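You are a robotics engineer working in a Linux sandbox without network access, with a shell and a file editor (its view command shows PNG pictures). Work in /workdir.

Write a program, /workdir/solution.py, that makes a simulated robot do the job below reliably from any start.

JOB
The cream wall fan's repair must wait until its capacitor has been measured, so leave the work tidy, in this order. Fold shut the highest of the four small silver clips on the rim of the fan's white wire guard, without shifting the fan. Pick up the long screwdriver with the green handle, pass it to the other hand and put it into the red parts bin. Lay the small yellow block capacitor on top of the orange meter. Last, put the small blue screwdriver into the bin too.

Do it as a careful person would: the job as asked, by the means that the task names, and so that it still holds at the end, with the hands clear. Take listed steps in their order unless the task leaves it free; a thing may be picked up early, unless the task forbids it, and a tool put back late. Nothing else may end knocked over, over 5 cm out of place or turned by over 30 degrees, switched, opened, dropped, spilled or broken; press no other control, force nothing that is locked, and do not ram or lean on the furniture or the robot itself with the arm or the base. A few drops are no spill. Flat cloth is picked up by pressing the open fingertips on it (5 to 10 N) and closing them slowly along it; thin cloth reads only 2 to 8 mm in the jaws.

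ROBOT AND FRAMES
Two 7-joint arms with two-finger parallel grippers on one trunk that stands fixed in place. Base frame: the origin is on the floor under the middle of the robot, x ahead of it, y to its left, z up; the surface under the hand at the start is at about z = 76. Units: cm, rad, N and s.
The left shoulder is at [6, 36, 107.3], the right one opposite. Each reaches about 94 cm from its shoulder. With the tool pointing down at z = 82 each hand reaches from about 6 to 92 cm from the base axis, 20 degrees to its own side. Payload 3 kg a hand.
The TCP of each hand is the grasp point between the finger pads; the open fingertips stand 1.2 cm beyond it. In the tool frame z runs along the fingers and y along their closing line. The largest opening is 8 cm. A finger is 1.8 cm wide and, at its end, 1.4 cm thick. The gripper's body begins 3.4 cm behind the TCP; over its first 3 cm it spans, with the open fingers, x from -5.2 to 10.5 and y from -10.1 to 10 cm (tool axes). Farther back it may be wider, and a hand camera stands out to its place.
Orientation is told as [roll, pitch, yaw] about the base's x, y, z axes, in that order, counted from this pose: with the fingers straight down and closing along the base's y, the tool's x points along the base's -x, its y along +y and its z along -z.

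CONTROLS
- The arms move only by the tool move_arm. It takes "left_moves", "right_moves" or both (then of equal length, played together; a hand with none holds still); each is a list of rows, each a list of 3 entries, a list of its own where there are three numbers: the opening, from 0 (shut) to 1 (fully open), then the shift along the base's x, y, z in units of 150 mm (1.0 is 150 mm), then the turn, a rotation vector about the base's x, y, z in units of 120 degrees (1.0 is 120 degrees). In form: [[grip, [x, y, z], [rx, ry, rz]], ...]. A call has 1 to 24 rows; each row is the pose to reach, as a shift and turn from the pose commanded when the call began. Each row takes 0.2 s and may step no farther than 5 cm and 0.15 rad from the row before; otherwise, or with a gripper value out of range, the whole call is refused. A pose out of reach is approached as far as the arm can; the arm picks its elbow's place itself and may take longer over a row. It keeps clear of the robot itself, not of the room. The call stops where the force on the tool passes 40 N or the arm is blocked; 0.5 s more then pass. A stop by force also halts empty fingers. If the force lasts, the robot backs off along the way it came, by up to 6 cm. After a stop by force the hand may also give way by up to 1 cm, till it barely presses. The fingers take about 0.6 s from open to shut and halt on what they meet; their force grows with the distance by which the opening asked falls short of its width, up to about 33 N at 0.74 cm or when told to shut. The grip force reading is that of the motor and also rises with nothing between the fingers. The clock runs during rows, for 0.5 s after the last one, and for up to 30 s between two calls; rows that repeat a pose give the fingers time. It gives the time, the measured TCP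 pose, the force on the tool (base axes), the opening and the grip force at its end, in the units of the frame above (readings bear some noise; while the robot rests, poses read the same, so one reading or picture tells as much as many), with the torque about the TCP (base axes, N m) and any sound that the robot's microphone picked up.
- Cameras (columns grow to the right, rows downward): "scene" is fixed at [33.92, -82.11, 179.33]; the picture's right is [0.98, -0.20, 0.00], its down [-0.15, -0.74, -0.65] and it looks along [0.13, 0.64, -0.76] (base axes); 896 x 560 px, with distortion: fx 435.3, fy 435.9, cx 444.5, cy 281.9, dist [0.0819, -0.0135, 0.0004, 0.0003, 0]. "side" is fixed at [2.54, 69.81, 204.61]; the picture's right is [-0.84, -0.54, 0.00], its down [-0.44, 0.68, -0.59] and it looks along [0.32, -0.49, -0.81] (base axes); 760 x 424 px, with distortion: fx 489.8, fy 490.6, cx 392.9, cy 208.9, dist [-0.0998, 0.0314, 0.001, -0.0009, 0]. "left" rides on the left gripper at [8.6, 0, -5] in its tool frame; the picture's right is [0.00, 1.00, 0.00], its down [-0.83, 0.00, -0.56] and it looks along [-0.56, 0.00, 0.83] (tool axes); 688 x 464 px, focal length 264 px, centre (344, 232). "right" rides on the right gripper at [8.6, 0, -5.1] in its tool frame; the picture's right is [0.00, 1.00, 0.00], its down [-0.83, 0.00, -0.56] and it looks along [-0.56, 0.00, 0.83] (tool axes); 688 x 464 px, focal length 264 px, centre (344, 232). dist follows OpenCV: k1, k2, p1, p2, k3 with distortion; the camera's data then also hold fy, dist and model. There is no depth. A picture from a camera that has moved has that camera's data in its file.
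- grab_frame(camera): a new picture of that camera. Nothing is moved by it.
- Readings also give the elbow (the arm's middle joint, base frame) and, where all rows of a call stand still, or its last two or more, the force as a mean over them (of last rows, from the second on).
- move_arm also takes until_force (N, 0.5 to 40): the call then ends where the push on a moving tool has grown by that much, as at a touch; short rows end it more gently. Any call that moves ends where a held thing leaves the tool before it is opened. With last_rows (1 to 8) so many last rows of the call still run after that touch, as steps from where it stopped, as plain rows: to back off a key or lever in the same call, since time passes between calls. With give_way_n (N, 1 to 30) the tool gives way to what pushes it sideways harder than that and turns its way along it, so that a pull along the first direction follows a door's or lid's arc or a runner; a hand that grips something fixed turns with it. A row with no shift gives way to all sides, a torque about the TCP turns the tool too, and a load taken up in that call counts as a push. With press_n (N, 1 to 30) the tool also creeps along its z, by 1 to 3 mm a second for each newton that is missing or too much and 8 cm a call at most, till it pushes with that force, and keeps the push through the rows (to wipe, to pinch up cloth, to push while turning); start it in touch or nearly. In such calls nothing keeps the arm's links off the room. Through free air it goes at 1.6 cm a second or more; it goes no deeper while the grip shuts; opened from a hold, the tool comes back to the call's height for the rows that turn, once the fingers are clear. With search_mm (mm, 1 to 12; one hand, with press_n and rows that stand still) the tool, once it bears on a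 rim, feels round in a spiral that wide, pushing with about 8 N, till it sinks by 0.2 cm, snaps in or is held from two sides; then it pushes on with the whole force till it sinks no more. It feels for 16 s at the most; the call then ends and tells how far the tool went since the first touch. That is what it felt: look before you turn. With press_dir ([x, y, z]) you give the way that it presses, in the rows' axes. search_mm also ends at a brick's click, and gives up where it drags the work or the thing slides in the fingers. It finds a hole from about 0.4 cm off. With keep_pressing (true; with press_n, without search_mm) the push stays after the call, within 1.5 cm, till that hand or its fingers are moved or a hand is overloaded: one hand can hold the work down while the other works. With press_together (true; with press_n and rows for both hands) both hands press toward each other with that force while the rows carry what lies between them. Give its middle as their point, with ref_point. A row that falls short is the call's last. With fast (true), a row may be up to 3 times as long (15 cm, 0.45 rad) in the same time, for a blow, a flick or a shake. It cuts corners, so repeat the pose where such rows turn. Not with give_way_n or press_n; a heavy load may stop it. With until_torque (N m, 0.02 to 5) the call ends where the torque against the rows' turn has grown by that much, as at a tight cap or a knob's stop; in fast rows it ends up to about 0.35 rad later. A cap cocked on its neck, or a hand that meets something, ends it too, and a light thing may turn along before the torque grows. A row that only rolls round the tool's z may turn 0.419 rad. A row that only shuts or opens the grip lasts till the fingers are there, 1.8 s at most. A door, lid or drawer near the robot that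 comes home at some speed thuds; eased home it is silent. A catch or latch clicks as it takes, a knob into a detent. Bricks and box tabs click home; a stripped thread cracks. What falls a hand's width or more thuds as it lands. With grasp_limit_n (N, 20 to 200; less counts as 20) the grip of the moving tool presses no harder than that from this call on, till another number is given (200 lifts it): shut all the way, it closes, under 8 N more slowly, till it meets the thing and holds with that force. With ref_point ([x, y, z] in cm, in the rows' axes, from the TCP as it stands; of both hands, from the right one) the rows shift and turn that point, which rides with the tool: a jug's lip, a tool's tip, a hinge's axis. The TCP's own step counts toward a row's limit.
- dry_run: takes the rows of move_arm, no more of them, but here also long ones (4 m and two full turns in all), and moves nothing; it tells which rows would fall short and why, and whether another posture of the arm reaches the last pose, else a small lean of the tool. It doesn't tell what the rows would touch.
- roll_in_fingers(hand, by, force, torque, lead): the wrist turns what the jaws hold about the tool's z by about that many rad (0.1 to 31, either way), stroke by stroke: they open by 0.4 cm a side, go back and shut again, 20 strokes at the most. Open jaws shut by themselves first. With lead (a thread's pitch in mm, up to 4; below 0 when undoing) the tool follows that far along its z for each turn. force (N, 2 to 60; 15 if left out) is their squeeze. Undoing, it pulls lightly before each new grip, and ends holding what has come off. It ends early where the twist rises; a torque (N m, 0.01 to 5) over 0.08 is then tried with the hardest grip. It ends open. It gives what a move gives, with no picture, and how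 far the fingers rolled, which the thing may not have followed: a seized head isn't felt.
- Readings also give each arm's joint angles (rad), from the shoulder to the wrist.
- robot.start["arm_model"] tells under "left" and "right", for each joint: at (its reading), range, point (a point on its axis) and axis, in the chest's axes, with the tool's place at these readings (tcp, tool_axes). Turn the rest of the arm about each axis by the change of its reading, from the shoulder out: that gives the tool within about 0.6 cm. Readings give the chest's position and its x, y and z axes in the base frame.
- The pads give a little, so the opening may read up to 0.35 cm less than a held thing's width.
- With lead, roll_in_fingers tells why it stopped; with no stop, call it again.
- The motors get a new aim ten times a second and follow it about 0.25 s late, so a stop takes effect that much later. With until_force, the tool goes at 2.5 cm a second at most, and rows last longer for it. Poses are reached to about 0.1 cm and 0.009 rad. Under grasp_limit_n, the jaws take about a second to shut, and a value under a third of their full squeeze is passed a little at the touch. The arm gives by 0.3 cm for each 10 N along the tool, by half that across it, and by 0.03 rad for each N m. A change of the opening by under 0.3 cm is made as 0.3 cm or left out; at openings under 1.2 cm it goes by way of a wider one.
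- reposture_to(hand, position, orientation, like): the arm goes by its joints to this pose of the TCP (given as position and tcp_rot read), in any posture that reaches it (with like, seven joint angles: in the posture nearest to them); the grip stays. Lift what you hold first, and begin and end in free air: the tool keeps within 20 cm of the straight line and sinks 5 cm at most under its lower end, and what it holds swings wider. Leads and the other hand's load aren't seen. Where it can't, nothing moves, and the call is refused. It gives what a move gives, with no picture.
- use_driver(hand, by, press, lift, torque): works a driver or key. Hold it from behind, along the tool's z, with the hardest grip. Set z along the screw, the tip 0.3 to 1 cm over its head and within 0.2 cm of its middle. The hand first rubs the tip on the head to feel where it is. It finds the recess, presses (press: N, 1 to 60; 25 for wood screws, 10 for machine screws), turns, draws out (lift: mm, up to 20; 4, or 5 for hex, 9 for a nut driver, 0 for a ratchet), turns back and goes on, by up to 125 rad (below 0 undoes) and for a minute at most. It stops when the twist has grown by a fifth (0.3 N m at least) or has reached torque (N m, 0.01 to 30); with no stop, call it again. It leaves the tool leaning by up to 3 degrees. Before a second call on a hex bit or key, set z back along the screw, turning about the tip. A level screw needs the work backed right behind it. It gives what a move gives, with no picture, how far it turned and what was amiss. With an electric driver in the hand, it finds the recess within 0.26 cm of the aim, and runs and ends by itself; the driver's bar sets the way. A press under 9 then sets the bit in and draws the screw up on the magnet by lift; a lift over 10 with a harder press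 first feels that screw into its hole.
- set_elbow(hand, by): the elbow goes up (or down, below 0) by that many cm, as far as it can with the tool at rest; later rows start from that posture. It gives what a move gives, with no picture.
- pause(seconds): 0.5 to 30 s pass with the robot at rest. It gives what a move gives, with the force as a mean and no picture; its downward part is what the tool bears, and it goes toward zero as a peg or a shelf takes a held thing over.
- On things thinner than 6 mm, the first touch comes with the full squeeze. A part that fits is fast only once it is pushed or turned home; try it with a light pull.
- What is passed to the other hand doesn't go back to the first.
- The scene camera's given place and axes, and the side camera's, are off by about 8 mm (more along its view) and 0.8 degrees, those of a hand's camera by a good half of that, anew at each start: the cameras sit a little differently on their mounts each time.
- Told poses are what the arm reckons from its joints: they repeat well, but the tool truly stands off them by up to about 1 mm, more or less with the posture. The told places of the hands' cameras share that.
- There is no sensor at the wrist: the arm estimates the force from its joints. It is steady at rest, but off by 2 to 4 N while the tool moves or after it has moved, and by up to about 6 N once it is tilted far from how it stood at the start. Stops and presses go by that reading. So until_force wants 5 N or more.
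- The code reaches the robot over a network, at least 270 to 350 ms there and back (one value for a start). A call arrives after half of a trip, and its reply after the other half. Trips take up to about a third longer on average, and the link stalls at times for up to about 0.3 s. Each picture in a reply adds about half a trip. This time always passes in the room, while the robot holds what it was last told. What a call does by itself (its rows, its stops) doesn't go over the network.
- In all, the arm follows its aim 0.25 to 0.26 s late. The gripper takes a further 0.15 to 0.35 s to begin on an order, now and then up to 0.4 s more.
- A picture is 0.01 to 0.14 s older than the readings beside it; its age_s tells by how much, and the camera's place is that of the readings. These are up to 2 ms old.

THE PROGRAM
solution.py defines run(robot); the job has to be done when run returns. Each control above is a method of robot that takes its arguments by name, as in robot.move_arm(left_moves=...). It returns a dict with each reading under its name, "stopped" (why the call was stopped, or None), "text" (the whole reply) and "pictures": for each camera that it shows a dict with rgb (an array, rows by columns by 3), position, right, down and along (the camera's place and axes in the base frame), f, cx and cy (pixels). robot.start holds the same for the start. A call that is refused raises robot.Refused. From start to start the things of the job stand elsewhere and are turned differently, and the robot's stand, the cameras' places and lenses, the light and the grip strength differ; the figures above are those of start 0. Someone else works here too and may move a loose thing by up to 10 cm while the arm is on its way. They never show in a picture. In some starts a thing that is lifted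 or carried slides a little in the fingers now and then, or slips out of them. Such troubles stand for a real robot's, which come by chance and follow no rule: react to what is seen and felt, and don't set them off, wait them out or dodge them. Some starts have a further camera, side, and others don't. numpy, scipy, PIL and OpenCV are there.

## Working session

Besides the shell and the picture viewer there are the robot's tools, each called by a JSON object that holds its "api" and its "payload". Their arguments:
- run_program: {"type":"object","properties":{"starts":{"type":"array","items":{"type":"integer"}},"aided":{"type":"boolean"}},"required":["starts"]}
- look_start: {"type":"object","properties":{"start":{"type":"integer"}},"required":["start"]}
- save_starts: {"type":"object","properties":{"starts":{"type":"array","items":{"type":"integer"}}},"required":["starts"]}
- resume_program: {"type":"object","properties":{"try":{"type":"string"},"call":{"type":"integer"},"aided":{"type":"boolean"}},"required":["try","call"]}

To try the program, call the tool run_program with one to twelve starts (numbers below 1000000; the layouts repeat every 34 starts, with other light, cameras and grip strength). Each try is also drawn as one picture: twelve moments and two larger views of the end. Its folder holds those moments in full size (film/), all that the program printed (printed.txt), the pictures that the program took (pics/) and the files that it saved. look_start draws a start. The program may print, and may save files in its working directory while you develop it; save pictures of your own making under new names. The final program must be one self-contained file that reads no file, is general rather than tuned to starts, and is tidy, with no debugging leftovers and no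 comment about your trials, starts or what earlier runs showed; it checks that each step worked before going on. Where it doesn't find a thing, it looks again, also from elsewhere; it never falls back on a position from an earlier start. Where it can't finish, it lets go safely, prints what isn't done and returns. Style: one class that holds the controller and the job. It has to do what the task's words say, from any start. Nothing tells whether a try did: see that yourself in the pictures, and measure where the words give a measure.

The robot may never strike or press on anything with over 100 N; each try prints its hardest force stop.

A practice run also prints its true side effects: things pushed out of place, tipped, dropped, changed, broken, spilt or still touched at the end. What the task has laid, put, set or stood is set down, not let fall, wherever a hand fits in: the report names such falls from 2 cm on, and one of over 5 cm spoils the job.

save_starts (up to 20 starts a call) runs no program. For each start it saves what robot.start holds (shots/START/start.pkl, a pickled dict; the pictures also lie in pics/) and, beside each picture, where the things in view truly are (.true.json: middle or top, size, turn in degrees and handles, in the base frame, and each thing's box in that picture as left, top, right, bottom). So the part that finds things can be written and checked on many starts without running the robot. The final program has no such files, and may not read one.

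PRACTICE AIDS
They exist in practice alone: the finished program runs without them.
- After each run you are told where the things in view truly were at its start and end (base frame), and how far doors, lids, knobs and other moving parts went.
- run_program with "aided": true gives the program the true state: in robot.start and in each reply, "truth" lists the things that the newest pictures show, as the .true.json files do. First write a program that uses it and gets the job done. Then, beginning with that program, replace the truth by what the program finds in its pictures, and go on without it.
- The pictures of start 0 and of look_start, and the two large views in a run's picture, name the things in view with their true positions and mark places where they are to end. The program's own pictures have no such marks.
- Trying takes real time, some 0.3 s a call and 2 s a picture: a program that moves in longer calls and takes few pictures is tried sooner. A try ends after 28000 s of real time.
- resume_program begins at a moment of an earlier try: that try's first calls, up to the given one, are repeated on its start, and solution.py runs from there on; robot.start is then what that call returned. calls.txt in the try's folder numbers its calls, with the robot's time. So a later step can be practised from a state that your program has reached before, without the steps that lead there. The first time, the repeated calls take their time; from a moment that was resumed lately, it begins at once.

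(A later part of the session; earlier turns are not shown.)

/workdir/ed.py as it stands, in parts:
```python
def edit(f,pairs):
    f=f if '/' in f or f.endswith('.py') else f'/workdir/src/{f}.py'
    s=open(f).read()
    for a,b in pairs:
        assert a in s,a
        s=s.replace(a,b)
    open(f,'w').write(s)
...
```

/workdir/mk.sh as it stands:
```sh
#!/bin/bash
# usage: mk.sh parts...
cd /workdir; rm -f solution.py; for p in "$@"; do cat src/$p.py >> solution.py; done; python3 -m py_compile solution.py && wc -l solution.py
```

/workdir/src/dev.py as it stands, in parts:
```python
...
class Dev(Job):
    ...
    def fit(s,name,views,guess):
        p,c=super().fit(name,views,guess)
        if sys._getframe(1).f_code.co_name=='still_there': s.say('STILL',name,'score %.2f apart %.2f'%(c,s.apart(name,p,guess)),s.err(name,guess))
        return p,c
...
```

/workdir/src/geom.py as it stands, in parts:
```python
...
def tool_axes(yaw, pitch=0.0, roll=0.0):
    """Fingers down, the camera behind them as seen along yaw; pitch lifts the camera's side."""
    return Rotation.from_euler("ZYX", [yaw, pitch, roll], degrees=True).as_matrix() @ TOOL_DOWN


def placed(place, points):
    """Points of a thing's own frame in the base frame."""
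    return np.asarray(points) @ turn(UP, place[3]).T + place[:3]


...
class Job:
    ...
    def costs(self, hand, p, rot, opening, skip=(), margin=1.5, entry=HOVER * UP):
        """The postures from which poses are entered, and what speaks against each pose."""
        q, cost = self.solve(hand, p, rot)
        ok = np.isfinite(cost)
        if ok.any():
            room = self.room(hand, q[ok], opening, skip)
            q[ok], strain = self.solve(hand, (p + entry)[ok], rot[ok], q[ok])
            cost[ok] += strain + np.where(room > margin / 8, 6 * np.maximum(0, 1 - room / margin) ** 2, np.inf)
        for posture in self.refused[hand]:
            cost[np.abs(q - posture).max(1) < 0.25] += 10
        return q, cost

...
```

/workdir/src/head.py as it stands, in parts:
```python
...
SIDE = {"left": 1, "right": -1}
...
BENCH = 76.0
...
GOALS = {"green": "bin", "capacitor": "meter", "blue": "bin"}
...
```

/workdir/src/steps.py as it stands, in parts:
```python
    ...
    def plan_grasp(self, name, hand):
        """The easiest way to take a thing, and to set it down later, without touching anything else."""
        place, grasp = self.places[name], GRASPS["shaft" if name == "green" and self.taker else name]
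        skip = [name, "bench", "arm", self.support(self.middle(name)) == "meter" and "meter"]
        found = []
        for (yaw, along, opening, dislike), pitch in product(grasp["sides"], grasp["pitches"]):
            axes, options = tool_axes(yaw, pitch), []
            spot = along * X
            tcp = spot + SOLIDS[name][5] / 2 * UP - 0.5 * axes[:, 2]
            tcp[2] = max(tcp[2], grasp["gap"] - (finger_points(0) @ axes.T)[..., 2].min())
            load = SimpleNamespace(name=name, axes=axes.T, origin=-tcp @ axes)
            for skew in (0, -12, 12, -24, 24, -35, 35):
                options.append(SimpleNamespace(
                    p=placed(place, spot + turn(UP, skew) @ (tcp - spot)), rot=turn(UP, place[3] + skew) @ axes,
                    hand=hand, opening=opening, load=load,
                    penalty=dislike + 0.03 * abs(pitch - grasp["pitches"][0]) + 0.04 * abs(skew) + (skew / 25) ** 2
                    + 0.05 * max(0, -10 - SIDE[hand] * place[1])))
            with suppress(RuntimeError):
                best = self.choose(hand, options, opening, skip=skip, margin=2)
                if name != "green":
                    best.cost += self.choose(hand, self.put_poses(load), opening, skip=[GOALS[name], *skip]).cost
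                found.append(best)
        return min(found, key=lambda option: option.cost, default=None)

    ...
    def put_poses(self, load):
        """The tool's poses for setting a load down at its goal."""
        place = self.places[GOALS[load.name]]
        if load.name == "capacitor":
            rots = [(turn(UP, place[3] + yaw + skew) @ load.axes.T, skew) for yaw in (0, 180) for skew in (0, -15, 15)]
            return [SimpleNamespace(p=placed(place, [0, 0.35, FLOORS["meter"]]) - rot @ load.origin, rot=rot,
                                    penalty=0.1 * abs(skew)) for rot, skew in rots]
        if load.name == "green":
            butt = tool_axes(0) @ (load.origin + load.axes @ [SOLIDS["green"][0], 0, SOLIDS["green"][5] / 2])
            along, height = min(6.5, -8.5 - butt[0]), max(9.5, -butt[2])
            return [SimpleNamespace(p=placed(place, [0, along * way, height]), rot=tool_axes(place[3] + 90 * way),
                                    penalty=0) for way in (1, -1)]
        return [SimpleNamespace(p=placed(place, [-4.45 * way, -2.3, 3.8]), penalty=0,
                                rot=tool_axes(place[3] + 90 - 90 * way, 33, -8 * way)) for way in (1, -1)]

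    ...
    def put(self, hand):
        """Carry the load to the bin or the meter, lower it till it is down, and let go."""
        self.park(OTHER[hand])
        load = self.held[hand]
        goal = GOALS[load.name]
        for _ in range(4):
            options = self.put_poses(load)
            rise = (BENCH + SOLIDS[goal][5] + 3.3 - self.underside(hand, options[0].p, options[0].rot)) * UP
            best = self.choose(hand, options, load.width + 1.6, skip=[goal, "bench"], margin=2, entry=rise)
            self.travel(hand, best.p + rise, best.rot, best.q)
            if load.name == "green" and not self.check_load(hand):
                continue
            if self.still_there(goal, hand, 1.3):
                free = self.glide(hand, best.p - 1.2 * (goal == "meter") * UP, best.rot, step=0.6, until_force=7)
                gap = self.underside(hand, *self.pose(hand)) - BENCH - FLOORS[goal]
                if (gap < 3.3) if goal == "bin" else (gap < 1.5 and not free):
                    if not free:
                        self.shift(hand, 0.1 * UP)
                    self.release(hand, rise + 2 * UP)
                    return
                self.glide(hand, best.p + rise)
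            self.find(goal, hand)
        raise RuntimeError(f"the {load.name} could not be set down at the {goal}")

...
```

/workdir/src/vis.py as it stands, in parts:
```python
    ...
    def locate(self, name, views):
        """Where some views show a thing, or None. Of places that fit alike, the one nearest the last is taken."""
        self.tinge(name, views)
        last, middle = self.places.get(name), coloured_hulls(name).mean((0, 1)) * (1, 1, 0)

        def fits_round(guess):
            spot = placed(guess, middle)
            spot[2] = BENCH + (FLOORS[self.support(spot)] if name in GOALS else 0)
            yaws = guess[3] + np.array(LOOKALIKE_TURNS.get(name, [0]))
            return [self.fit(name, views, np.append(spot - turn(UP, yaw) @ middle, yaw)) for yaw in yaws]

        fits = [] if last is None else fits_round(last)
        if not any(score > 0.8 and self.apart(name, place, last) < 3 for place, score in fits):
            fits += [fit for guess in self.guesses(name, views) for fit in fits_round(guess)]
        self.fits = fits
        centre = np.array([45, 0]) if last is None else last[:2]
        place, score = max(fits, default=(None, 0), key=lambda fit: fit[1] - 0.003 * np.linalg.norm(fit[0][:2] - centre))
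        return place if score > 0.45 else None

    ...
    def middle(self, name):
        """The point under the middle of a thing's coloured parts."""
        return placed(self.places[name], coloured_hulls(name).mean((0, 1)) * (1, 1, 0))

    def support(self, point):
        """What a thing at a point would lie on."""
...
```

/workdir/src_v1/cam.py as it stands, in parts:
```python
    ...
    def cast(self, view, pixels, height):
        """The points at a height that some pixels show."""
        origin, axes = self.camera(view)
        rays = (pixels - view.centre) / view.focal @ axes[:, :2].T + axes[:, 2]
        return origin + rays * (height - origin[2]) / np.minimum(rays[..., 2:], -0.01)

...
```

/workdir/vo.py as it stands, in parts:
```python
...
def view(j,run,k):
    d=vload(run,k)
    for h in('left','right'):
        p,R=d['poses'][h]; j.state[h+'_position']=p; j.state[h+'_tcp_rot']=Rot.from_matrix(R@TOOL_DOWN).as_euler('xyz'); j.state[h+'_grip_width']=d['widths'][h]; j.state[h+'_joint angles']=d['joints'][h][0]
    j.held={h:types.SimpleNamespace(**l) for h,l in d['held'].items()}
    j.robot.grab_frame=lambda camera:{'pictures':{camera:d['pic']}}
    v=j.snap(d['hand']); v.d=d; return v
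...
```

```bash
cd /workdir && awk '/STEP pass/,/STEP put the blue/' runs/011_start2/log.txt | cut -c1-170
```

```text
STEP pass the green screwdriver over and put it in the bin
  127 find.look_at.park.go_to.travel.swing l [29.9, 78.0, 124.0] F[-1, 2, 0] w0.0 q[-1.1, -0.2, 0.0, 1.9, 0.0, 1.5, -1.1] 
  131 find.look_at.travel.swing r [78.5, -12.9, 104.3] F[2, -2, 1] w7.99 q[0.4, 0.6, 0.0, 1.4, -0.3, 1.0, -2.1] 
  [pic 16 right find.look_at]
LOC green [88.1, -15.3, 76.0, 11.2] err [-0.06, 0.04, -0.2, 0.15] [(1.04, 88, -15, 11), (0.78, 78, -17, 192)]
  136 pick.travel.swing r [82.5, -16.4, 91.8] F[1, -1, 0] w7.99 q[0.1, 0.7, 0.2, 1.6, -0.4, 0.3, -2.8] 
  [pic 17 right pick]
LOC green [88.1, -15.2, 76.0, 11.5] err [-0.06, 0.06, -0.2, 0.49] [(1.05, 88, -15, 11), (0.79, 79, -17, 191)]
  138 pick.grip r [82.5, -16.4, 91.8] F[1, 0, 1] w5.51 q[0.1, 0.7, 0.2, 1.6, -0.4, 0.3, -2.8] 
  142 pick.glide r [82.6, -16.4, 81.8] F[1, -2, 1] w5.51 q[0.1, 0.9, 0.1, 1.5, -0.4, 0.2, -2.8] 
  145 pick.glide r [82.5, -16.4, 77.9] F[0, -1, 1] w5.51 q[0.1, 1.0, 0.1, 1.5, -0.4, 0.1, -2.8] 
  [pic 18 right pick.still_there]
STILL green score 0.95 apart 0.03 err [-0.06, 0.06, -0.2, 0.49]
  147 pick.grip r [82.5, -16.4, 77.9] F[1, 0, 1] w2.34 q[0.1, 1.0, 0.1, 1.5, -0.4, 0.1, -2.8] 
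  149 pick.shift.glide r [82.4, -16.3, 83.9] F[2, 0, -1] w2.34 q[0.1, 0.9, 0.1, 1.5, -0.4, 0.2, -2.8] 
  [pic 19 right hand_over.check_load.check_load]
LOAD True [ 0.3 -1.7 -0.2] -0.98 -0.95 [-0.1  0.  -0. ]
  157 hand_over.travel.glide r [82.4, -16.4, 93.1] F[1, -1, 0] w2.34 q[0.1, 0.7, 0.2, 1.6, -0.4, 0.3, -2.8] 
  162 hand_over.travel.carry r [44.3, 5.5, 92.9] F[3, -3, 0] w2.34 q[1.2, 0.2, -0.4, 2.3, -1.2, 0.3, -0.7] 
  163 hand_over.travel.glide r [44.3, 5.5, 90.5] F[3, -1, 1] w2.34 q[1.2, 0.2, -0.4, 2.3, -1.3, 0.3, -0.6] 
  167 hand_over.travel.swing l [63.9, 6.5, 111.0] F[-1, 3, 2] w0.0 q[0.1, 1.0, 0.1, 0.8, 1.0, 2.2, -0.3] 
  170 hand_over.travel.glide l [64.0, 6.4, 92.9] F[-2, 4, 3] w0.0 q[0.2, 1.1, 0.0, 0.9, 0.9, 2.0, -0.5] 
  172 hand_over.grip l [64.0, 6.4, 92.9] F[-2, 3, 2] w5.04 q[0.2, 1.1, 0.0, 0.9, 0.9, 2.0, -0.5] 
  [pic 20 right hand_over.check_load.check_load]
  [pic 21 left hand_over.check_load.check_load]
LOAD True [-0.1  0.8  0.1] -0.86 -0.86 [-0.1 -0.   0. ]
  178 hand_over.glide l [56.8, 1.4, 90.4] F[0, 5, 3] w5.04 q[0.3, 0.9, 0.0, 1.3, 0.9, 1.8, -0.7] 
  180 hand_over.grip l [56.8, 1.4, 90.4] F[-2, 4, 3] w0.43 q[0.3, 0.9, 0.0, 1.3, 0.9, 1.8, -0.7] 
  182 hand_over.release.grip r [44.3, 5.5, 90.4] F[1, 0, 1] w3.92 q[1.2, 0.2, -0.4, 2.3, -1.3, 0.3, -0.6] 
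  183 hand_over.release.shift.glide r [42.7, 5.2, 92.6] F[2, 0, 0] w3.92 q[1.2, 0.2, -0.3, 2.4, -1.3, 0.4, -0.7] 
  184 hand_over.release.shift.glide r [38.9, 4.6, 97.6] F[2, -1, 0] w3.92 q[1.2, -0.0, -0.3, 2.5, -1.2, 0.5, -0.8] 
  189 put.park.go_to.travel.swing r [30.0, -78.0, 124.0] F[3, 0, 1] w3.92 q[-1.0, -0.2, -0.0, 1.9, -0.0, 1.5, -1.1] 
  192 put.travel.glide l [56.9, 1.4, 104.9] F[-2, 3, 1] w0.43 q[0.3, 0.7, 0.0, 1.3, 1.0, 2.0, -0.5] 
  198 put.travel.carry l [35.4, -17.6, 105.1] F[0, 3, 0] w0.43 q[0.8, 0.3, 0.3, 1.8, 0.0, 1.2, -1.6] 
  199 put.travel.carry l [33.0, -19.6, 105.0] F[0, 1, 0] w0.43 q[0.8, 0.2, 0.3, 1.8, -0.1, 1.1, -1.7] 
  200 put.travel.glide l [33.1, -19.6, 101.9] F[0, 1, 1] w0.43 q[0.8, 0.3, 0.3, 1.9, -0.1, 1.0, -1.7] 
  [pic 22 left put.check_load.check_load]
LOAD False [-0.  -7.   0.1] -0.86 -0.72 [ 0.1 -0.   0.1]
  203 put.travel.glide l [33.1, -19.6, 105.0] F[-1, 0, -1] w0.43 q[0.8, 0.2, 0.3, 1.8, -0.1, 1.1, -1.7] 
  204 put.travel.carry l [34.3, -19.2, 105.0] F[-2, 0, -1] w0.43 q[0.8, 0.2, 0.3, 1.8, -0.1, 1.1, -1.7] 
  205 put.travel.glide l [34.4, -19.3, 103.6] F[0, 0, -1] w0.43 q[0.8, 0.3, 0.3, 1.8, -0.1, 1.1, -1.7] 
  [pic 23 left put.check_load.check_load]
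LOAD True [0.  0.2 0. ] -0.87 -0.87 [-0.   0.   0.1]
  [pic 24 left put.still_there]
STILL bin score 0.75 apart 0.13 err [-0.11, 0.03, 0.0, -0.15]
  212 put.glide l [34.2, -19.3, 91.5] F[-1, -1, 0] w0.0 q[0.9, 0.4, 0.2, 1.9, -0.1, 0.8, -1.7] stopped in row 21 (left hand): the held thing left the tool; the comma
PRINT Trying to pass the green screwdriver over and put it in the bin: the green left the left hand.
  216 find.look_at.park.go_to.travel.swing l [30.0, 78.0, 124.0] F[-1, 0, -1] w0.0 q[-1.1, -0.2, 0.0, 1.9, 0.0, 1.5, -1.1] 
  220 find.look_at.travel.swing r [49.2, -16.8, 104.4] F[2, -2, 0] w3.92 q[0.2, -0.0, 0.2, 2.1, 0.1, 1.4, 0.3] 
  222 find.look_at.grip r [49.1, -16.9, 104.3] F[1, -1, 2] w7.96 q[0.2, -0.0, 0.2, 2.1, 0.1, 1.4, 0.3] 
  [pic 25 right find.look_at]
LOC green [38.0, -19.3, 76.7, -166.0] err [-0.09, 0.0, 0.8, 0.03] [(0.91, 38, -19, -166), (0.74, 48, -17, 14)]
STEP lay the capacitor on the meter
  225 find.look_at.travel.swing r [54.4, -2.6, 104.3] F[0, -2, 1] w7.96 q[0.6, 0.3, -0.0, 1.7, 0.2, 1.4, 0.5] 
  [pic 26 right find.look_at]
LOC capacitor [47.9, -2.6, 76.0, 2.4] err [0.02, -0.01, 0.0, -0.62] [(0.66, 48, -3, 2), (0.66, 48, -3, 183), (0.66, 48, -3, 3)]
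  241 pick.travel.swing r [48.1, -2.5, 92.0] F[0, -2, 1] w7.96 q[0.6, 0.4, 0.0, 1.8, 0.2, 1.4, 0.3] 
  [pic 27 right pick]
LOC capacitor [47.8, -2.6, 76.0, 2.9] err [-0.01, -0.0, 0.0, -0.08] [(0.97, 48, -3, 3)]
  243 pick.grip r [48.1, -2.5, 92.0] F[0, -2, 1] w4.54 q[0.6, 0.4, 0.0, 1.8, 0.2, 1.4, 0.3] 
  248 pick.glide r [48.1, -2.5, 82.0] F[2, -3, 4] w4.54 q[0.6, 0.6, 0.0, 1.8, 0.2, 1.2, 0.3] 
  250 pick.glide r [48.1, -2.5, 78.1] F[1, -2, 3] w4.54 q[0.6, 0.7, 0.0, 1.8, 0.2, 1.1, 0.2] 
  [pic 28 right pick.still_there]
STILL capacitor score 0.91 apart 0.14 err [-0.01, -0.0, 0.0, -0.08]
  253 pick.grip r [48.1, -2.5, 78.1] F[1, -2, 3] w1.94 q[0.6, 0.7, 0.0, 1.8, 0.2, 1.1, 0.2] 
  255 pick.shift.glide r [48.0, -2.6, 84.0] F[0, -1, 0] w1.91 q[0.6, 0.6, 0.0, 1.8, 0.2, 1.2, 0.3] 
  256 put.travel.glide r [48.0, -2.6, 87.1] F[1, -2, -1] w1.91 q[0.6, 0.5, 0.0, 1.8, 0.2, 1.3, 0.3] 
  262 put.travel.carry r [37.7, 22.0, 86.9] F[1, -4, -1] w1.91 q[0.9, 0.6, 0.3, 1.7, -0.6, 0.9, -0.8] 
  264 put.travel.carry r [34.8, 29.2, 87.0] F[2, -2, 0] w1.91 q[1.0, 0.7, 0.3, 1.6, -0.9, 0.9, -1.2]   arm would meet the other arm; short by 0.8 cm and 0.07 rad)
REFUSED reposture_to right it found no way there; nothing moved [32.78094227245202, 33.815471738766384, 87.0]
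  264 put.travel.swing r [34.8, 29.2, 87.0] F[2, -2, 0] w1.91 q[1.0, 0.7, 0.3, 1.6, -0.9, 0.9, -1.2]   arm would meet the other arm; short by 0.8 cm and 0.07 rad)
REFUSED reposture_to right it found no way there; nothing moved [33.79009002084314, 31.300635305480927, 86.35100188679422]
  264 put.travel.swing.swing r [34.8, 29.2, 87.0] F[2, -2, 0] w1.91 q[1.0, 0.7, 0.3, 1.6, -0.9, 0.9, -1.2]   arm would meet the other arm; short by 0.8 cm and 0.07 rad)
REFUSED reposture_to right it found no way there; nothing moved [34.28245115678183, 30.19419610452993, 86.5546756034549]
  264 put.travel.swing.swing.swing r [34.8, 29.2, 87.0] F[2, -2, 0] w1.91 q[1.0, 0.7, 0.3, 1.6, -0.9, 0.9, -1.2]   arm would meet the other arm; short by 0.8 cm and 0.07 
PRINT Trying to lay the capacitor on the meter: the right arm found no way.
  271 put.travel.carry r [33.7, 32.8, 87.0] F[1, -1, 1] w1.91 q[0.8, 1.1, 0.6, 1.0, -0.4, 1.3, 0.7] 
  274 put.travel.carry r [33.3, 33.8, 87.0] F[2, -2, 2] w1.91 q[0.8, 1.2, 0.6, 0.8, -0.1, 1.4, 1.2] 
  276 put.travel.swing r [33.2, 33.8, 87.0] F[0, 0, 1] w1.91 q[1.1, 1.1, 0.0, 0.8, 0.4, 1.5, 1.0] 
  277 put.travel.glide r [33.3, 33.9, 86.0] F[0, 0, 3] w1.91 q[1.1, 1.1, 0.0, 0.8, 0.4, 1.5, 1.0] 
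  [pic 29 right put.still_there]
STILL meter score 0.72 apart 0.24 err [-0.09, -0.06, 0.0, 0.37]
  280 put.glide r [33.3, 33.9, 82.2] F[1, -2, 2] w1.91 q[1.1, 1.2, 0.1, 0.8, 0.4, 1.4, 1.0] stopped in row 9 (right hand): the force on the tool changed by as muc
  281 put.shift.glide r [33.2, 33.9, 82.3] F[0, -3, 1] w1.91 q[1.1, 1.2, 0.1, 0.8, 0.4, 1.4, 1.0] 
  282 put.release.grip r [33.3, 33.9, 82.3] F[0, -2, 1] w3.53 q[1.1, 1.2, 0.1, 0.8, 0.4, 1.4, 1.0] 
  284 put.release.shift.glide r [33.2, 33.9, 84.1] F[1, -1, 1] w3.53 q[1.1, 1.2, 0.1, 0.8, 0.4, 1.4, 1.0] 
  285 put.release.shift.glide r [33.2, 33.8, 88.6] F[1, -2, 2] w3.53 q[1.1, 1.1, 0.1, 0.8, 0.4, 1.5, 1.0] 
  287 look_at.travel.glide r [33.3, 33.9, 89.9] F[1, -1, 1] w3.53 q[1.0, 1.1, 0.1, 0.8, 0.4, 1.5, 1.0] 
  289 look_at.travel.swing r [38.7, 30.3, 110.3] F[1, 1, 0] w3.53 q[1.1, 0.7, -0.1, 1.0, 0.4, 1.5, 1.5] 
  291 look_at.grip r [38.7, 30.3, 110.4] F[2, 0, 1] w7.99 q[1.1, 0.7, -0.1, 1.0, 0.4, 1.5, 1.5] 
  [pic 30 right look_at]
LOC meter [33.1, 33.6, 76.0, 13.3] err [-0.08, -0.04, 0.0, -0.71] [(0.89, 106, 57, 350), (0.88, 106, 57, 351), (0.7, 111, 61, 91)]
LOC capacitor [33.2, 34.0, 79.6, -0.4] err [-0.07, 0.05, -0.6, -1.42] [(0.93, 33, 34, 0)]
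STEP put the blue screwdriver in the bin
```

View /workdir/runs/011_start2/film.png

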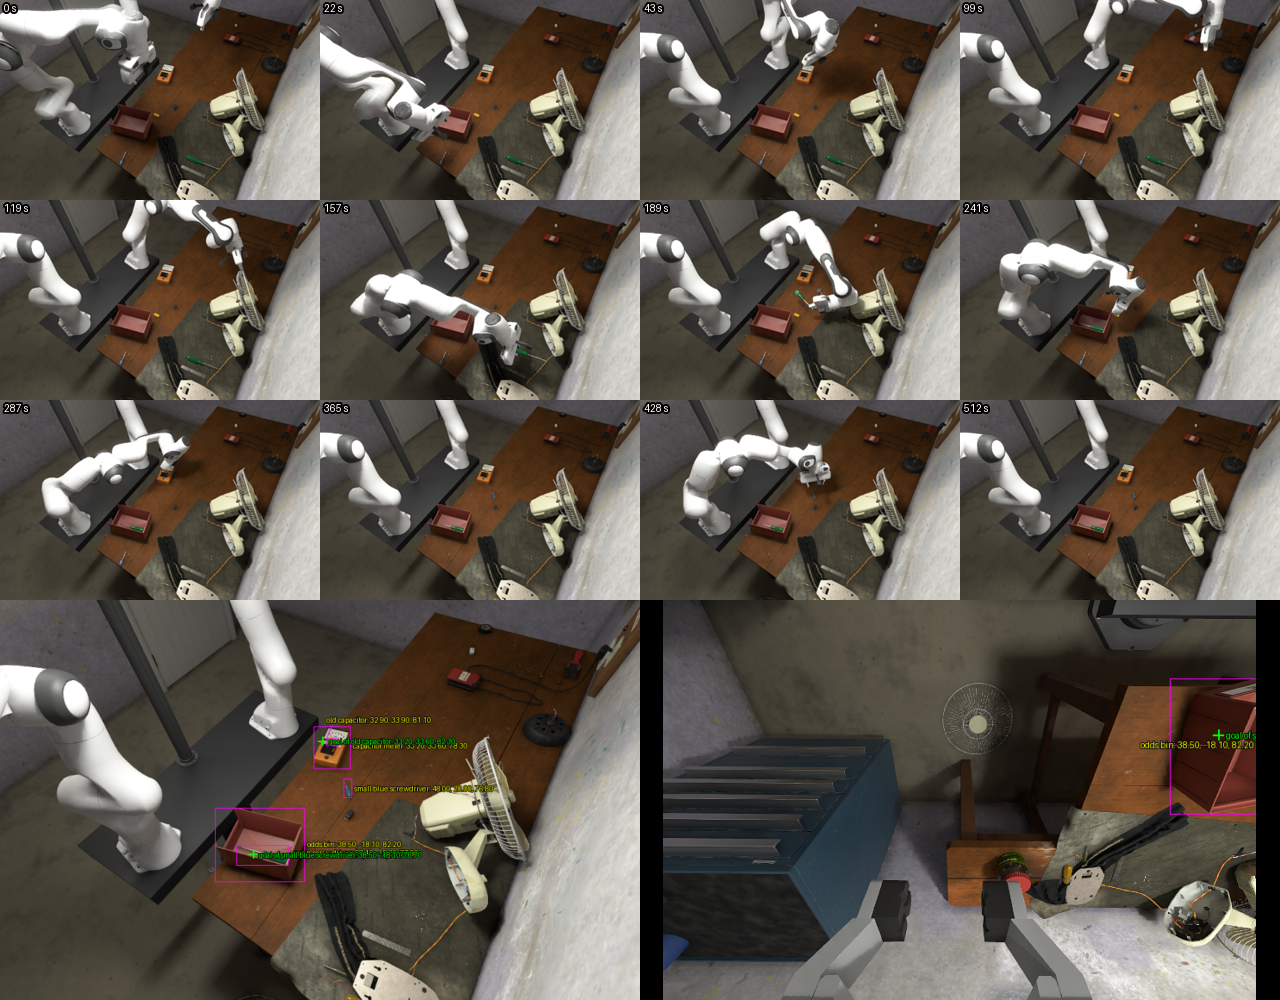

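```bash
cd /workdir && cat ed.py && python3 - <<'E'
from ed import *
edit('geom',[("""        for posture in self.refused[hand]:""","""        cost += (np.maximum(0, -SIDE[hand] * p[:, 1] - 10) / 15) ** 2
        for posture in self.refused[hand]:""")])
edit('steps',[("""                    penalty=dislike + 0.03 * abs(pitch - grasp["pitches"][0]) + 0.04 * abs(skew) + (skew / 25) ** 2
                    + 0.05 * max(0, -10 - SIDE[hand] * place[1])))""","""                    penalty=dislike + 0.03 * abs(pitch - grasp["pitches"][0]) + 0.04 * abs(skew) + (skew / 25) ** 2))"""),
("""        skip = [name, "bench", "arm", self.support(self.middle(name)) == "meter" and "meter"]
""","""        skip = [name, "bench", "arm", *{self.support(self.middle(name))} - {"bin"}]
"""),
("""skip=[GOALS[name], *skip]).cost""","""skip=[*skip, GOALS[name], "green"]).cost"""),
("""        return [SimpleNamespace(p=placed(place, [-4.45 * way, -2.3, 3.8]), penalty=0,
                                rot=tool_axes(place[3] + 90 - 90 * way, 33, -8 * way)) for way in (1, -1)]""",
"""        return [SimpleNamespace(p=placed(place, [-4.45 * way, -2.3, 3.8]), penalty=0,
                                rot=tool_axes(place[3] + 90 - 90 * way, 33, -8 * way)) for way in (1, -1)]"""),
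("""skip=[goal, "bench"], margin=2, entry=rise)""","""skip=[goal, "bench", "green"], margin=2, entry=rise)"""),
])
edit('vis',[("""        centre = np.array([45, 0]) if last is None else last[:2]
        place, score = max(fits, default=(None, 0), key=lambda fit: fit[1] - 0.003 * np.linalg.norm(fit[0][:2] - centre))
        return place if score > 0.45 else None""",
"""        centre = np.mean([self.cast(view, view.centre, BENCH) for view in views], axis=0)
        merits = [(score > 0.45) * score - 0.01 * np.linalg.norm(place - centre) for place, score in
                  [(place[:3], score) for place, score in fits]]
        return fits[np.argmax(merits)][0] if max(merits, default=0) > 0.25 else None"""),
("""        merits = [(score > 0.45) * score - 0.01 * np.linalg.norm(place - centre) for place, score in
                  [(place[:3], score) for place, score in fits]]""",
"""        doubt = 0.01 / np.sqrt(len(views))
        merits = [score * (score > 0.45) - doubt * np.linalg.norm(place[:3] - centre) for place, score in fits]"""),
("Of places that fit alike, the one nearest the last is taken.","Places far out in the pictures count for less.")])
E
./mk.sh head geom motion cam vis steps dev; grep -n "blue" src_v1/steps.py | head -20
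```

```text
def edit(f,pairs):
    f=f if '/' in f or f.endswith('.py') else f'/workdir/src/{f}.py'
    s=open(f).read()
    for a,b in pairs:
        assert a in s,a
        s=s.replace(a,b)
    open(f,'w').write(s)
def between(f,a,b,new):
    f=f'/workdir/src/{f}.py'; s=open(f).read(); i=s.index(a); j=s.index(b,i) if b else len(s)
    open(f,'w').write(s[:i]+new+s[j:])
1110 solution.py
25:        for name in ("bin", "meter", "fan", "green", "capacitor", "blue"):
284:                 ("put the blue screwdriver in the bin", lambda: self.bring("blue"))]
```

{"api": "run_program", "payload": {"starts": [2,3,4,15,19], "aided": true}}

```text
start 2: the program ran to its end; ended at 424 s after 156 calls; force stops 0; side effects: none; picture: runs/012_start2/film.png
truly, at the start (base frame, cm): upper loop-side guard clip middle [83.3, 37.6, 106.0], turned to 80.0 degrees (shut 0.0, open 80.0); green screwdriver middle [88.2, -15.3, 77.4], turned 11.0 degrees; odds bin middle [38.6, -18.1, 82.2], turned -74.0 degrees; old capacitor middle [47.5, -2.6, 76.9], turned -177.0 degrees; capacitor meter middle [33.2, 33.6, 78.3], turned 14.0 degrees; small blue screwdriver middle [46.8, -38.2, 76.8], turned 105.0 degrees
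truly, at the end (base frame, cm): upper loop-side guard clip middle [84.3, 37.9, 106.3], turned to 0.1 degrees (shut 0.0, open 80.0); green screwdriver middle [38.1, -18.1, 77.6], turned 16.0 degrees; odds bin middle [38.6, -18.1, 82.2], turned -74.0 degrees; old capacitor middle [32.7, 33.7, 80.5], turned -167.0 degrees; capacitor meter middle [33.2, 33.6, 78.3], turned 14.0 degrees; small blue screwdriver middle [37.3, -21.1, 78.2], turned 90.0 degrees
truly, parts that move: upper loop-side guard clip turns from 0 (shut) to 80 (open) degrees: 80 at the start, 0.1 to 80 on the way, 0.1 at the end; pliers handle turns from 0 (shut) to 32 (open) degrees: 0.2 at the start, 0.2 to 0.2 on the way, 0.2 at the end; meter test key slides from 0 (shut) to 2 (open) mm: -0 at the start, -0 to -0 on the way, -0 at the end; meter needle turns from 0 (shut) to 90 (open) degrees: 0 at the start, 0 to 0 on the way, 0 at the end; fan head turns from 0 (shut) to 35 (open) degrees: 0.1 at the start, 0.1 to 0.2 on the way, 0.2 at the end; fan rotor turns from 0 (shut) to 360 (open) degrees: -0 at the start, -0.1 to -0 on the way, -0.1 at the end; fan tilt joint turns from 0 (shut) to 25 (open) degrees: -0 at the start, -0 to -0 on the way, -0 at the end; upper neck-side guard clip turns from 0 (shut) to 80 (open) degrees: 80 at the start, 80 to 80 on the way, 80 at the end
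Trying to pass the green screwdriver over and put it in the bin: the green left the right hand.
All done.

start 3: the program ran to its end; ended at 383 s after 138 calls; force stops 0; side effects: none; picture: runs/012_start3/film.png
truly, at the start (base frame, cm): upper loop-side guard clip middle [78.3, 32.6, 106.0], turned to 80.0 degrees (shut 0.0, open 80.0); green screwdriver middle [83.2, -20.3, 77.4], turned 11.0 degrees; odds bin middle [38.8, -17.0, 82.2], turned 27.0 degrees; old capacitor middle [28.9, 3.6, 76.9], turned 47.0 degrees; capacitor meter middle [32.0, 15.0, 78.3], turned 108.0 degrees; small blue screwdriver middle [44.5, -37.2, 76.8], turned 4.0 degrees; meter test key middle [38.9, 17.2, 79.8], slid to -0.0 (shut 0.0, open 0.2)
truly, at the end (base frame, cm): upper loop-side guard clip middle [79.2, 32.9, 106.3], turned to 0.1 degrees (shut 0.0, open 80.0); green screwdriver middle [39.5, -16.8, 77.6], turned 111.0 degrees; odds bin middle [38.8, -17.0, 82.2], turned 27.0 degrees; old capacitor middle [31.7, 14.9, 80.5], turned 110.0 degrees; capacitor meter middle [32.1, 15.1, 78.3], turned 108.0 degrees; small blue screwdriver middle [38.5, -19.8, 78.3], turned 29.0 degrees
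truly, parts that move: upper loop-side guard clip turns from 0 (shut) to 80 (open) degrees: 80 at the start, 0.1 to 80 on the way, 0.1 at the end; meter test key slides from 0 (shut) to 2 (open) mm: -0 at the start, -0 to -0 on the way, -0 at the end; pliers handle turns from 0 (shut) to 32 (open) degrees: 0.2 at the start, 0.2 to 0.2 on the way, 0.2 at the end; fan head turns from 0 (shut) to 35 (open) degrees: 0.1 at the start, 0.1 to 0.2 on the way, 0.2 at the end; fan rotor turns from 0 (shut) to 360 (open) degrees: -0 at the start, -0.1 to -0 on the way, -0.1 at the end; fan tilt joint turns from 0 (shut) to 25 (open) degrees: -0 at the start, -0 to -0 on the way, 0 at the end; meter needle turns from 0 (shut) to 90 (open) degrees: 0 at the start, 0 to 0 on the way, 0 at the end; upper neck-side guard clip turns from 0 (shut) to 80 (open) degrees: 80 at the start, 80 to 80 on the way, 80 at the end
All done.

start 4: the program ran to its end; ended at 382 s after 140 calls; force stops 0; side effects: none; picture: runs/012_start4/film.png
truly, at the start (base frame, cm): upper loop-side guard clip middle [78.3, 32.6, 106.0], turned to 80.0 degrees (shut 0.0, open 80.0); green screwdriver middle [83.2, -20.3, 77.4], turned 11.0 degrees; odds bin middle [29.6, -20.5, 82.2], turned -5.0 degrees; old capacitor middle [42.5, 0.8, 76.9], turned -170.0 degrees; capacitor meter middle [28.6, 10.2, 78.3], turned -9.0 degrees; small blue screwdriver middle [46.6, -20.4, 76.8], turned 15.0 degrees
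truly, at the end (base frame, cm): green screwdriver middle [29.5, -20.1, 77.6], turned -97.0 degrees; odds bin middle [29.6, -20.5, 82.2], turned -5.0 degrees; old capacitor middle [29.2, 10.3, 80.5], turned -9.0 degrees; capacitor meter middle [28.6, 10.2, 78.3], turned -8.0 degrees; small blue screwdriver middle [29.2, -22.8, 78.6], turned -179.0 degrees
truly, parts that move: upper loop-side guard clip turns from 0 (shut) to 80 (open) degrees: 80 at the start, 0.1 to 80 on the way, 0.1 at the end; meter test key slides from 0 (shut) to 2 (open) mm: -0 at the start, -0 to -0 on the way, -0 at the end; pliers handle turns from 0 (shut) to 32 (open) degrees: 0.2 at the start, 0.2 to 0.2 on the way, 0.2 at the end; meter needle turns from 0 (shut) to 90 (open) degrees: 0 at the start, 0 to 0 on the way, 0 at the end; fan head turns from 0 (shut) to 35 (open) degrees: 0.1 at the start, 0.1 to 0.2 on the way, 0.2 at the end; fan rotor turns from 0 (shut) to 360 (open) degrees: -0 at the start, -0.1 to -0 on the way, -0.1 at the end; fan tilt joint turns from 0 (shut) to 25 (open) degrees: -0 at the start, -0 to -0 on the way, 0 at the end; lower loop-side guard clip turns from 0 (shut) to 80 (open) degrees: 80 at the start, 80 to 80 on the way, 80 at the end
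All done.

start 15: the program ran to its end; ended at 434 s after 149 calls; force stops 0; side effects: none; picture: runs/012_start15/film.png
truly, at the start (base frame, cm): upper loop-side guard clip middle [78.3, 32.6, 106.0], turned to 80.0 degrees (shut 0.0, open 80.0); green screwdriver middle [83.2, -20.3, 77.4], turned 11.0 degrees; odds bin middle [43.0, -21.0, 82.2], turned -5.0 degrees; old capacitor middle [25.7, 6.2, 76.9], turned -146.0 degrees; capacitor meter middle [30.6, 29.0, 78.3], turned 38.0 degrees; small blue screwdriver middle [29.8, -25.0, 76.8], turned -62.0 degrees
truly, at the end (base frame, cm): green screwdriver middle [42.6, -21.9, 77.6], turned -100.0 degrees; odds bin middle [43.0, -21.0, 82.2], turned -5.0 degrees; old capacitor middle [30.0, 29.0, 80.5], turned -143.0 degrees; capacitor meter middle [30.6, 29.0, 78.3], turned 38.0 degrees; small blue screwdriver middle [40.6, -23.4, 77.8], turned 9.0 degrees
truly, parts that move: upper loop-side guard clip turns from 0 (shut) to 80 (open) degrees: 80 at the start, 0.1 to 80 on the way, 0.1 at the end; pliers handle turns from 0 (shut) to 32 (open) degrees: 0.2 at the start, 0.2 to 0.2 on the way, 0.2 at the end; meter test key slides from 0 (shut) to 2 (open) mm: -0 at the start, -0 to -0 on the way, -0 at the end; meter needle turns from 0 (shut) to 90 (open) degrees: 0 at the start, 0 to 0 on the way, 0 at the end; fan head turns from 0 (shut) to 35 (open) degrees: 0.1 at the start, 0.1 to 0.2 on the way, 0.2 at the end; fan rotor turns from 0 (shut) to 360 (open) degrees: -0 at the start, -0.1 to -0 on the way, -0.1 at the end; fan tilt joint turns from 0 (shut) to 25 (open) degrees: -0 at the start, -0 to -0 on the way, -0 at the end; upper neck-side guard clip turns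 from 0 (shut) to 80 (open) degrees: 80 at the start, 80 to 80 on the way, 80 at the end
Trying to lay the capacitor on the meter: the capacitor is not between the fingers.
All done.

start 19: the program ran to its end; ended at 393 s after 142 calls; force stops 0; side effects: none; picture: runs/012_start19/film.png
truly, at the start (base frame, cm): upper loop-side guard clip middle [78.3, 32.6, 106.0], turned to 80.0 degrees (shut 0.0, open 80.0); green screwdriver middle [83.2, -20.3, 77.4], turned 11.0 degrees; odds bin middle [37.0, -15.0, 82.2], turned 0.0 degrees; old capacitor middle [47.3, -8.7, 76.9], turned -106.0 degrees; capacitor meter middle [40.5, 10.4, 78.3], turned 0.0 degrees; small blue screwdriver middle [35.5, -34.6, 76.8], turned 43.0 degrees; red motor lead middle [75.5, 20.3, 83.2]
truly, at the end (base frame, cm): upper loop-side guard clip middle [79.3, 32.9, 106.3], turned to 0.1 degrees (shut 0.0, open 80.0); green screwdriver middle [37.3, -15.4, 77.6], turned -88.0 degrees; odds bin middle [37.0, -15.0, 82.2], turned 0.0 degrees; old capacitor middle [40.3, 10.7, 80.8], turned -10.0 degrees; capacitor meter middle [40.5, 10.5, 78.3], turned 0.0 degrees; small blue screwdriver middle [35.2, -17.5, 77.7], turned 7.0 degrees
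truly, parts that move: upper loop-side guard clip turns from 0 (shut) to 80 (open) degrees: 80 at the start, 0.1 to 80 on the way, 0.1 at the end; meter test key slides from 0 (shut) to 2 (open) mm: -0 at the start, -0 to -0 on the way, -0 at the end; pliers handle turns from 0 (shut) to 32 (open) degrees: 0.2 at the start, 0.2 to 0.2 on the way, 0.2 at the end; fan head turns from 0 (shut) to 35 (open) degrees: 0.1 at the start, 0.1 to 0.2 on the way, 0.2 at the end; fan rotor turns from 0 (shut) to 360 (open) degrees: -0 at the start, -0.1 to -0 on the way, -0.1 at the end; fan tilt joint turns from 0 (shut) to 25 (open) degrees: -0 at the start, -0 to -0 on the way, -0 at the end; meter needle turns from 0 (shut) to 90 (open) degrees: 0 at the start, 0 to 0 on the way, 0 at the end; upper neck-side guard clip turns from 0 (shut) to 80 (open) degrees: 80 at the start, 80 to 80 on the way, 80 at the end
All done.
```

```bash
cd /workdir && for s in 2 3 4 15 19; do echo == $s; grep -E "^(RIM|LOAD|PRINT|REFUSED)|BIG|None|heard|stopped|meet|short" runs/012_start$s/log.txt | cut -c1-200; grep -E "^STILL" runs/012_start$s/log.txt | awk '{printf "%s %s %s | ", $2,$4,$6}'; echo; done
```

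```text
== 2
LOC fan [97.0, 30.1, 76.0, 26.0] err [0.5, -0.86, 0.0, -4.24] BIG [(0.68, 97, 30, 26), (0.51, 97, 30, 26), (0.46, 84, 4, 240)]
RIM [96.49 30.88 76.   30.31] clarity 1.12 [-0.07 -0.01  0.06]
  123 shut_clip.glide l [82.7, 38.0, 106.9] F[-3, 2, 1] w0.0 q[-0.1, 0.4, 0.1, 1.7, 1.0, 0.4, -0.5]  heard: click
LOAD True [ 0.2 -1.3 -0.2] -0.98 -0.96 [-0.1 -0.  -0.1]
  166 hand_over.travel.carry r [59.7, -3.4, 93.1] F[2, -2, 0] w0.0 q[0.8, 0.3, -0.3, 2.2, -0.8, 0.2, -1.7] stopped in row 12 (right hand): the held thing left the tool; the comm heard: thud
PRINT Trying to pass the green screwdriver over and put it in the bin: the green left the right hand.
LOAD True [ 0.2 -0.6 -0.1] -0.97 -0.95 [-0.1 -0.  -0.1]
LOAD True [-0.1  0.5  0. ] -0.86 -0.86 [-0.1 -0.   0.1]
LOAD True [ 0.  -2.7  0.2] -0.90 -0.86 [ 0.2  0.  -0. ]
  340 put.glide l [33.4, 34.0, 81.7] F[-1, 2, 2] w1.91 q[0.2, 0.1, -0.2, 2.8, 0.2, 0.8, 0.1] stopped in row 9 (left hand): the force on the tool changed by as much
  401 put.glide r [37.4, -22.9, 81.3] F[0, -2, 2] w1.51 q[0.1, 0.2, 0.4, 2.6, -0.8, 0.8, -0.5] stopped in row 24 (right hand): the force on the tool changed by as mu
PRINT All done.
green 0.95 0.05 | green 0.96 0.05 | bin 0.80 0.08 | capacitor 0.92 0.14 | meter 0.72 0.24 | blue 0.59 0.12 | bin 0.84 0.61 | 
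== 3
LOC fan [90.9, 26.7, 76.0, 31.5] err [-0.65, 0.77, 0.0, 1.27] BIG [(0.54, 91, 27, 32), (0.27, 100, 93, 113), (0.23, 92, 2, 265)]
RIM [91.49 25.87 76.   30.48] clarity 1.25 [-0.11 -0.02  0.1 ]
  122 shut_clip.glide l [77.5, 32.9, 106.8] F[0, 0, -2] w0.0 q[0.0, 0.3, 0.0, 1.9, 1.1, 0.3, -0.6]  heard: click
LOAD True [ 0.1 -0.5 -0. ] -0.96 -0.95 [ 0.  -0.1 -0.1]
LOAD True [0.  0.3 0.1] -0.88 -0.87 [-0.1 -0.1 -0. ]
LOAD True [ 0.  -0.2  0.1] -0.91 -0.91 [ 0.1 -0.  -0.1]
  296 put.glide r [31.8, 14.9, 81.8] F[2, -2, 1] w4.48 q[0.9, 0.5, 0.1, 2.0, 0.2, 0.8, 0.6] stopped in row 9 (right hand): the force on the tool changed by as muc
PRINT All done.
green 0.94 0.08 | bin 0.79 0.18 | capacitor 0.86 0.07 | meter 0.66 0.12 | blue 0.80 0.18 | bin 0.85 0.52 | 
== 4
LOC fan [91.9, 25.3, 76.0, 30.4] err [0.37, -0.62, 0.0, 0.16] BIG [(0.73, 92, 25, 30), (0.47, 88, -1, 255), (0.46, 73, 29, 108)]
RIM [91.52 25.97 76.   29.9 ] clarity 1.23 [ 0.06 -0.01 -0.07]
  121 shut_clip.glide l [77.7, 33.2, 106.9] F[0, -1, 0] w0.0 q[-0.1, 0.3, 0.1, 1.9, 1.1, 0.3, -0.6]  heard: click
LOAD True [ 0.1  1.7 -0. ] -0.91 -0.90 [-0.2 -0.   0. ]
LOAD True [-0.   1.8 -0.2] -0.83 -0.80 [-0.3 -0.   0.3]
LOAD True [ 0. -0.  0.] -0.90 -0.90 [ 0.2 -0.1  0.1]
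  295 put.glide r [28.8, 10.5, 81.5] F[0, -1, 0] w1.94 q[0.7, 0.4, 0.4, 2.3, -0.4, 0.5, -1.6] stopped in row 10 (right hand): the force on the tool changed by as mu
LOC blue [33.2, -22.7, 76.7, -1.2] err [4.03, 0.07, 0.3, 177.81] BIG [(0.54, 29, -23, 181), (0.54, 29, -23, 178), (0.53, 33, -23, -1)]
PRINT All done.
green 0.96 0.06 | bin 0.78 0.42 | capacitor 0.66 0.12 | meter 0.79 0.24 | blue 0.59 0.14 | bin 0.85 0.49 | 
== 15
LOC fan [90.6, 25.3, 76.0, 30.0] err [-0.94, -0.61, 0.0, -0.26] BIG [(0.68, 91, 25, 30), (0.44, 79, -1, 242), (0.27, 100, 6, 278)]
LOC bin [42.9, -21.7, 76.0, 715.4] err [-0.07, -0.75, 0.0, 0.4] BIG [(1.05, 43, -22, 715), (1.04, 43, -21, 356), (1.04, 43, -21, 356)]
RIM [91.54 25.82 76.   29.95] clarity 1.42 [ 0.   -0.07  0.06]
  119 shut_clip.glide l [77.6, 33.0, 106.9] F[0, -1, 0] w0.0 q[-0.1, 0.3, 0.1, 1.9, 1.1, 0.3, -0.6]  heard: click
LOAD True [ 0.1 -0.6 -0.1] -0.96 -0.95 [-0.2  0.  -0. ]
LOAD True [0.  0.6 0.3] -0.85 -0.80 [-0.2 -0.   0. ]
LOAD True [ 0.  -3.   0.1] -0.91 -0.85 [ 0.1 -0.   0.1]
STILL bin score 0.78 apart 0.76 err [-0.07, -0.75, 0.0, 0.4] BIG
STILL capacitor score 0.86 apart 7.08 err [-6.73, -3.49, 0.0, 1.13] BIG
PRINT Trying to lay the capacitor on the meter: the capacitor is not between the fingers.
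  339 put.glide r [30.4, 29.3, 81.5] F[0, 1, 1] w1.92 q[0.9, 0.8, 0.3, 1.6, -0.3, 0.8, 0.7] stopped in row 10 (right hand): the force on the tool changed by as mu
  407 put.glide l [38.5, -23.0, 82.2] F[2, 0, 1] w1.53 q[0.9, 0.9, 0.1, 1.4, 0.5, 1.2, 0.6] stopped in row 4 (left hand): the force on the tool changed by as much
PRINT All done.
green 0.94 0.08 | bin 0.78 0.76 | capacitor 0.86 7.08 | capacitor 0.76 0.03 | meter 0.83 0.21 | blue 0.61 0.30 | bin 0.87 0.48 | 
== 19
LOC fan [92.7, 25.6, 76.0, 29.2] err [1.18, -0.31, 0.0, -1.1] BIG [(0.66, 93, 26, 29), (0.35, 129, 7, 69), (0.28, 71, 21, 179)]
RIM [91.42 25.88 76.   30.31] clarity 1.24 [-0.12  0.03  0.06]
  124 shut_clip.glide l [77.6, 33.0, 107.0] F[-2, -1, 0] w0.0 q[0.0, 0.3, 0.0, 1.9, 1.1, 0.3, -0.6]  heard: click
LOAD True [ 0.2 -2.  -0.1] -0.98 -0.96 [-0.  -0.  -0.2]
LOAD True [-0.1  2.1 -0. ] -0.82 -0.81 [ 0. -0.  0.]
LOAD True [-0.1 -0.6  0. ] -0.94 -0.92 [0.1 0.1 0. ]
  306 put.glide l [40.4, 10.9, 81.9] F[-1, -2, 3] w4.55 q[0.6, 0.2, 0.1, 2.6, 1.5, 0.4, -2.4] stopped in row 9 (left hand): the force on the tool changed by as much
PRINT All done.
green 0.95 0.02 | bin 0.75 0.35 | capacitor 0.91 0.33 | meter 0.87 0.41 | blue 0.68 0.17 | bin 0.85 0.40 | 
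```

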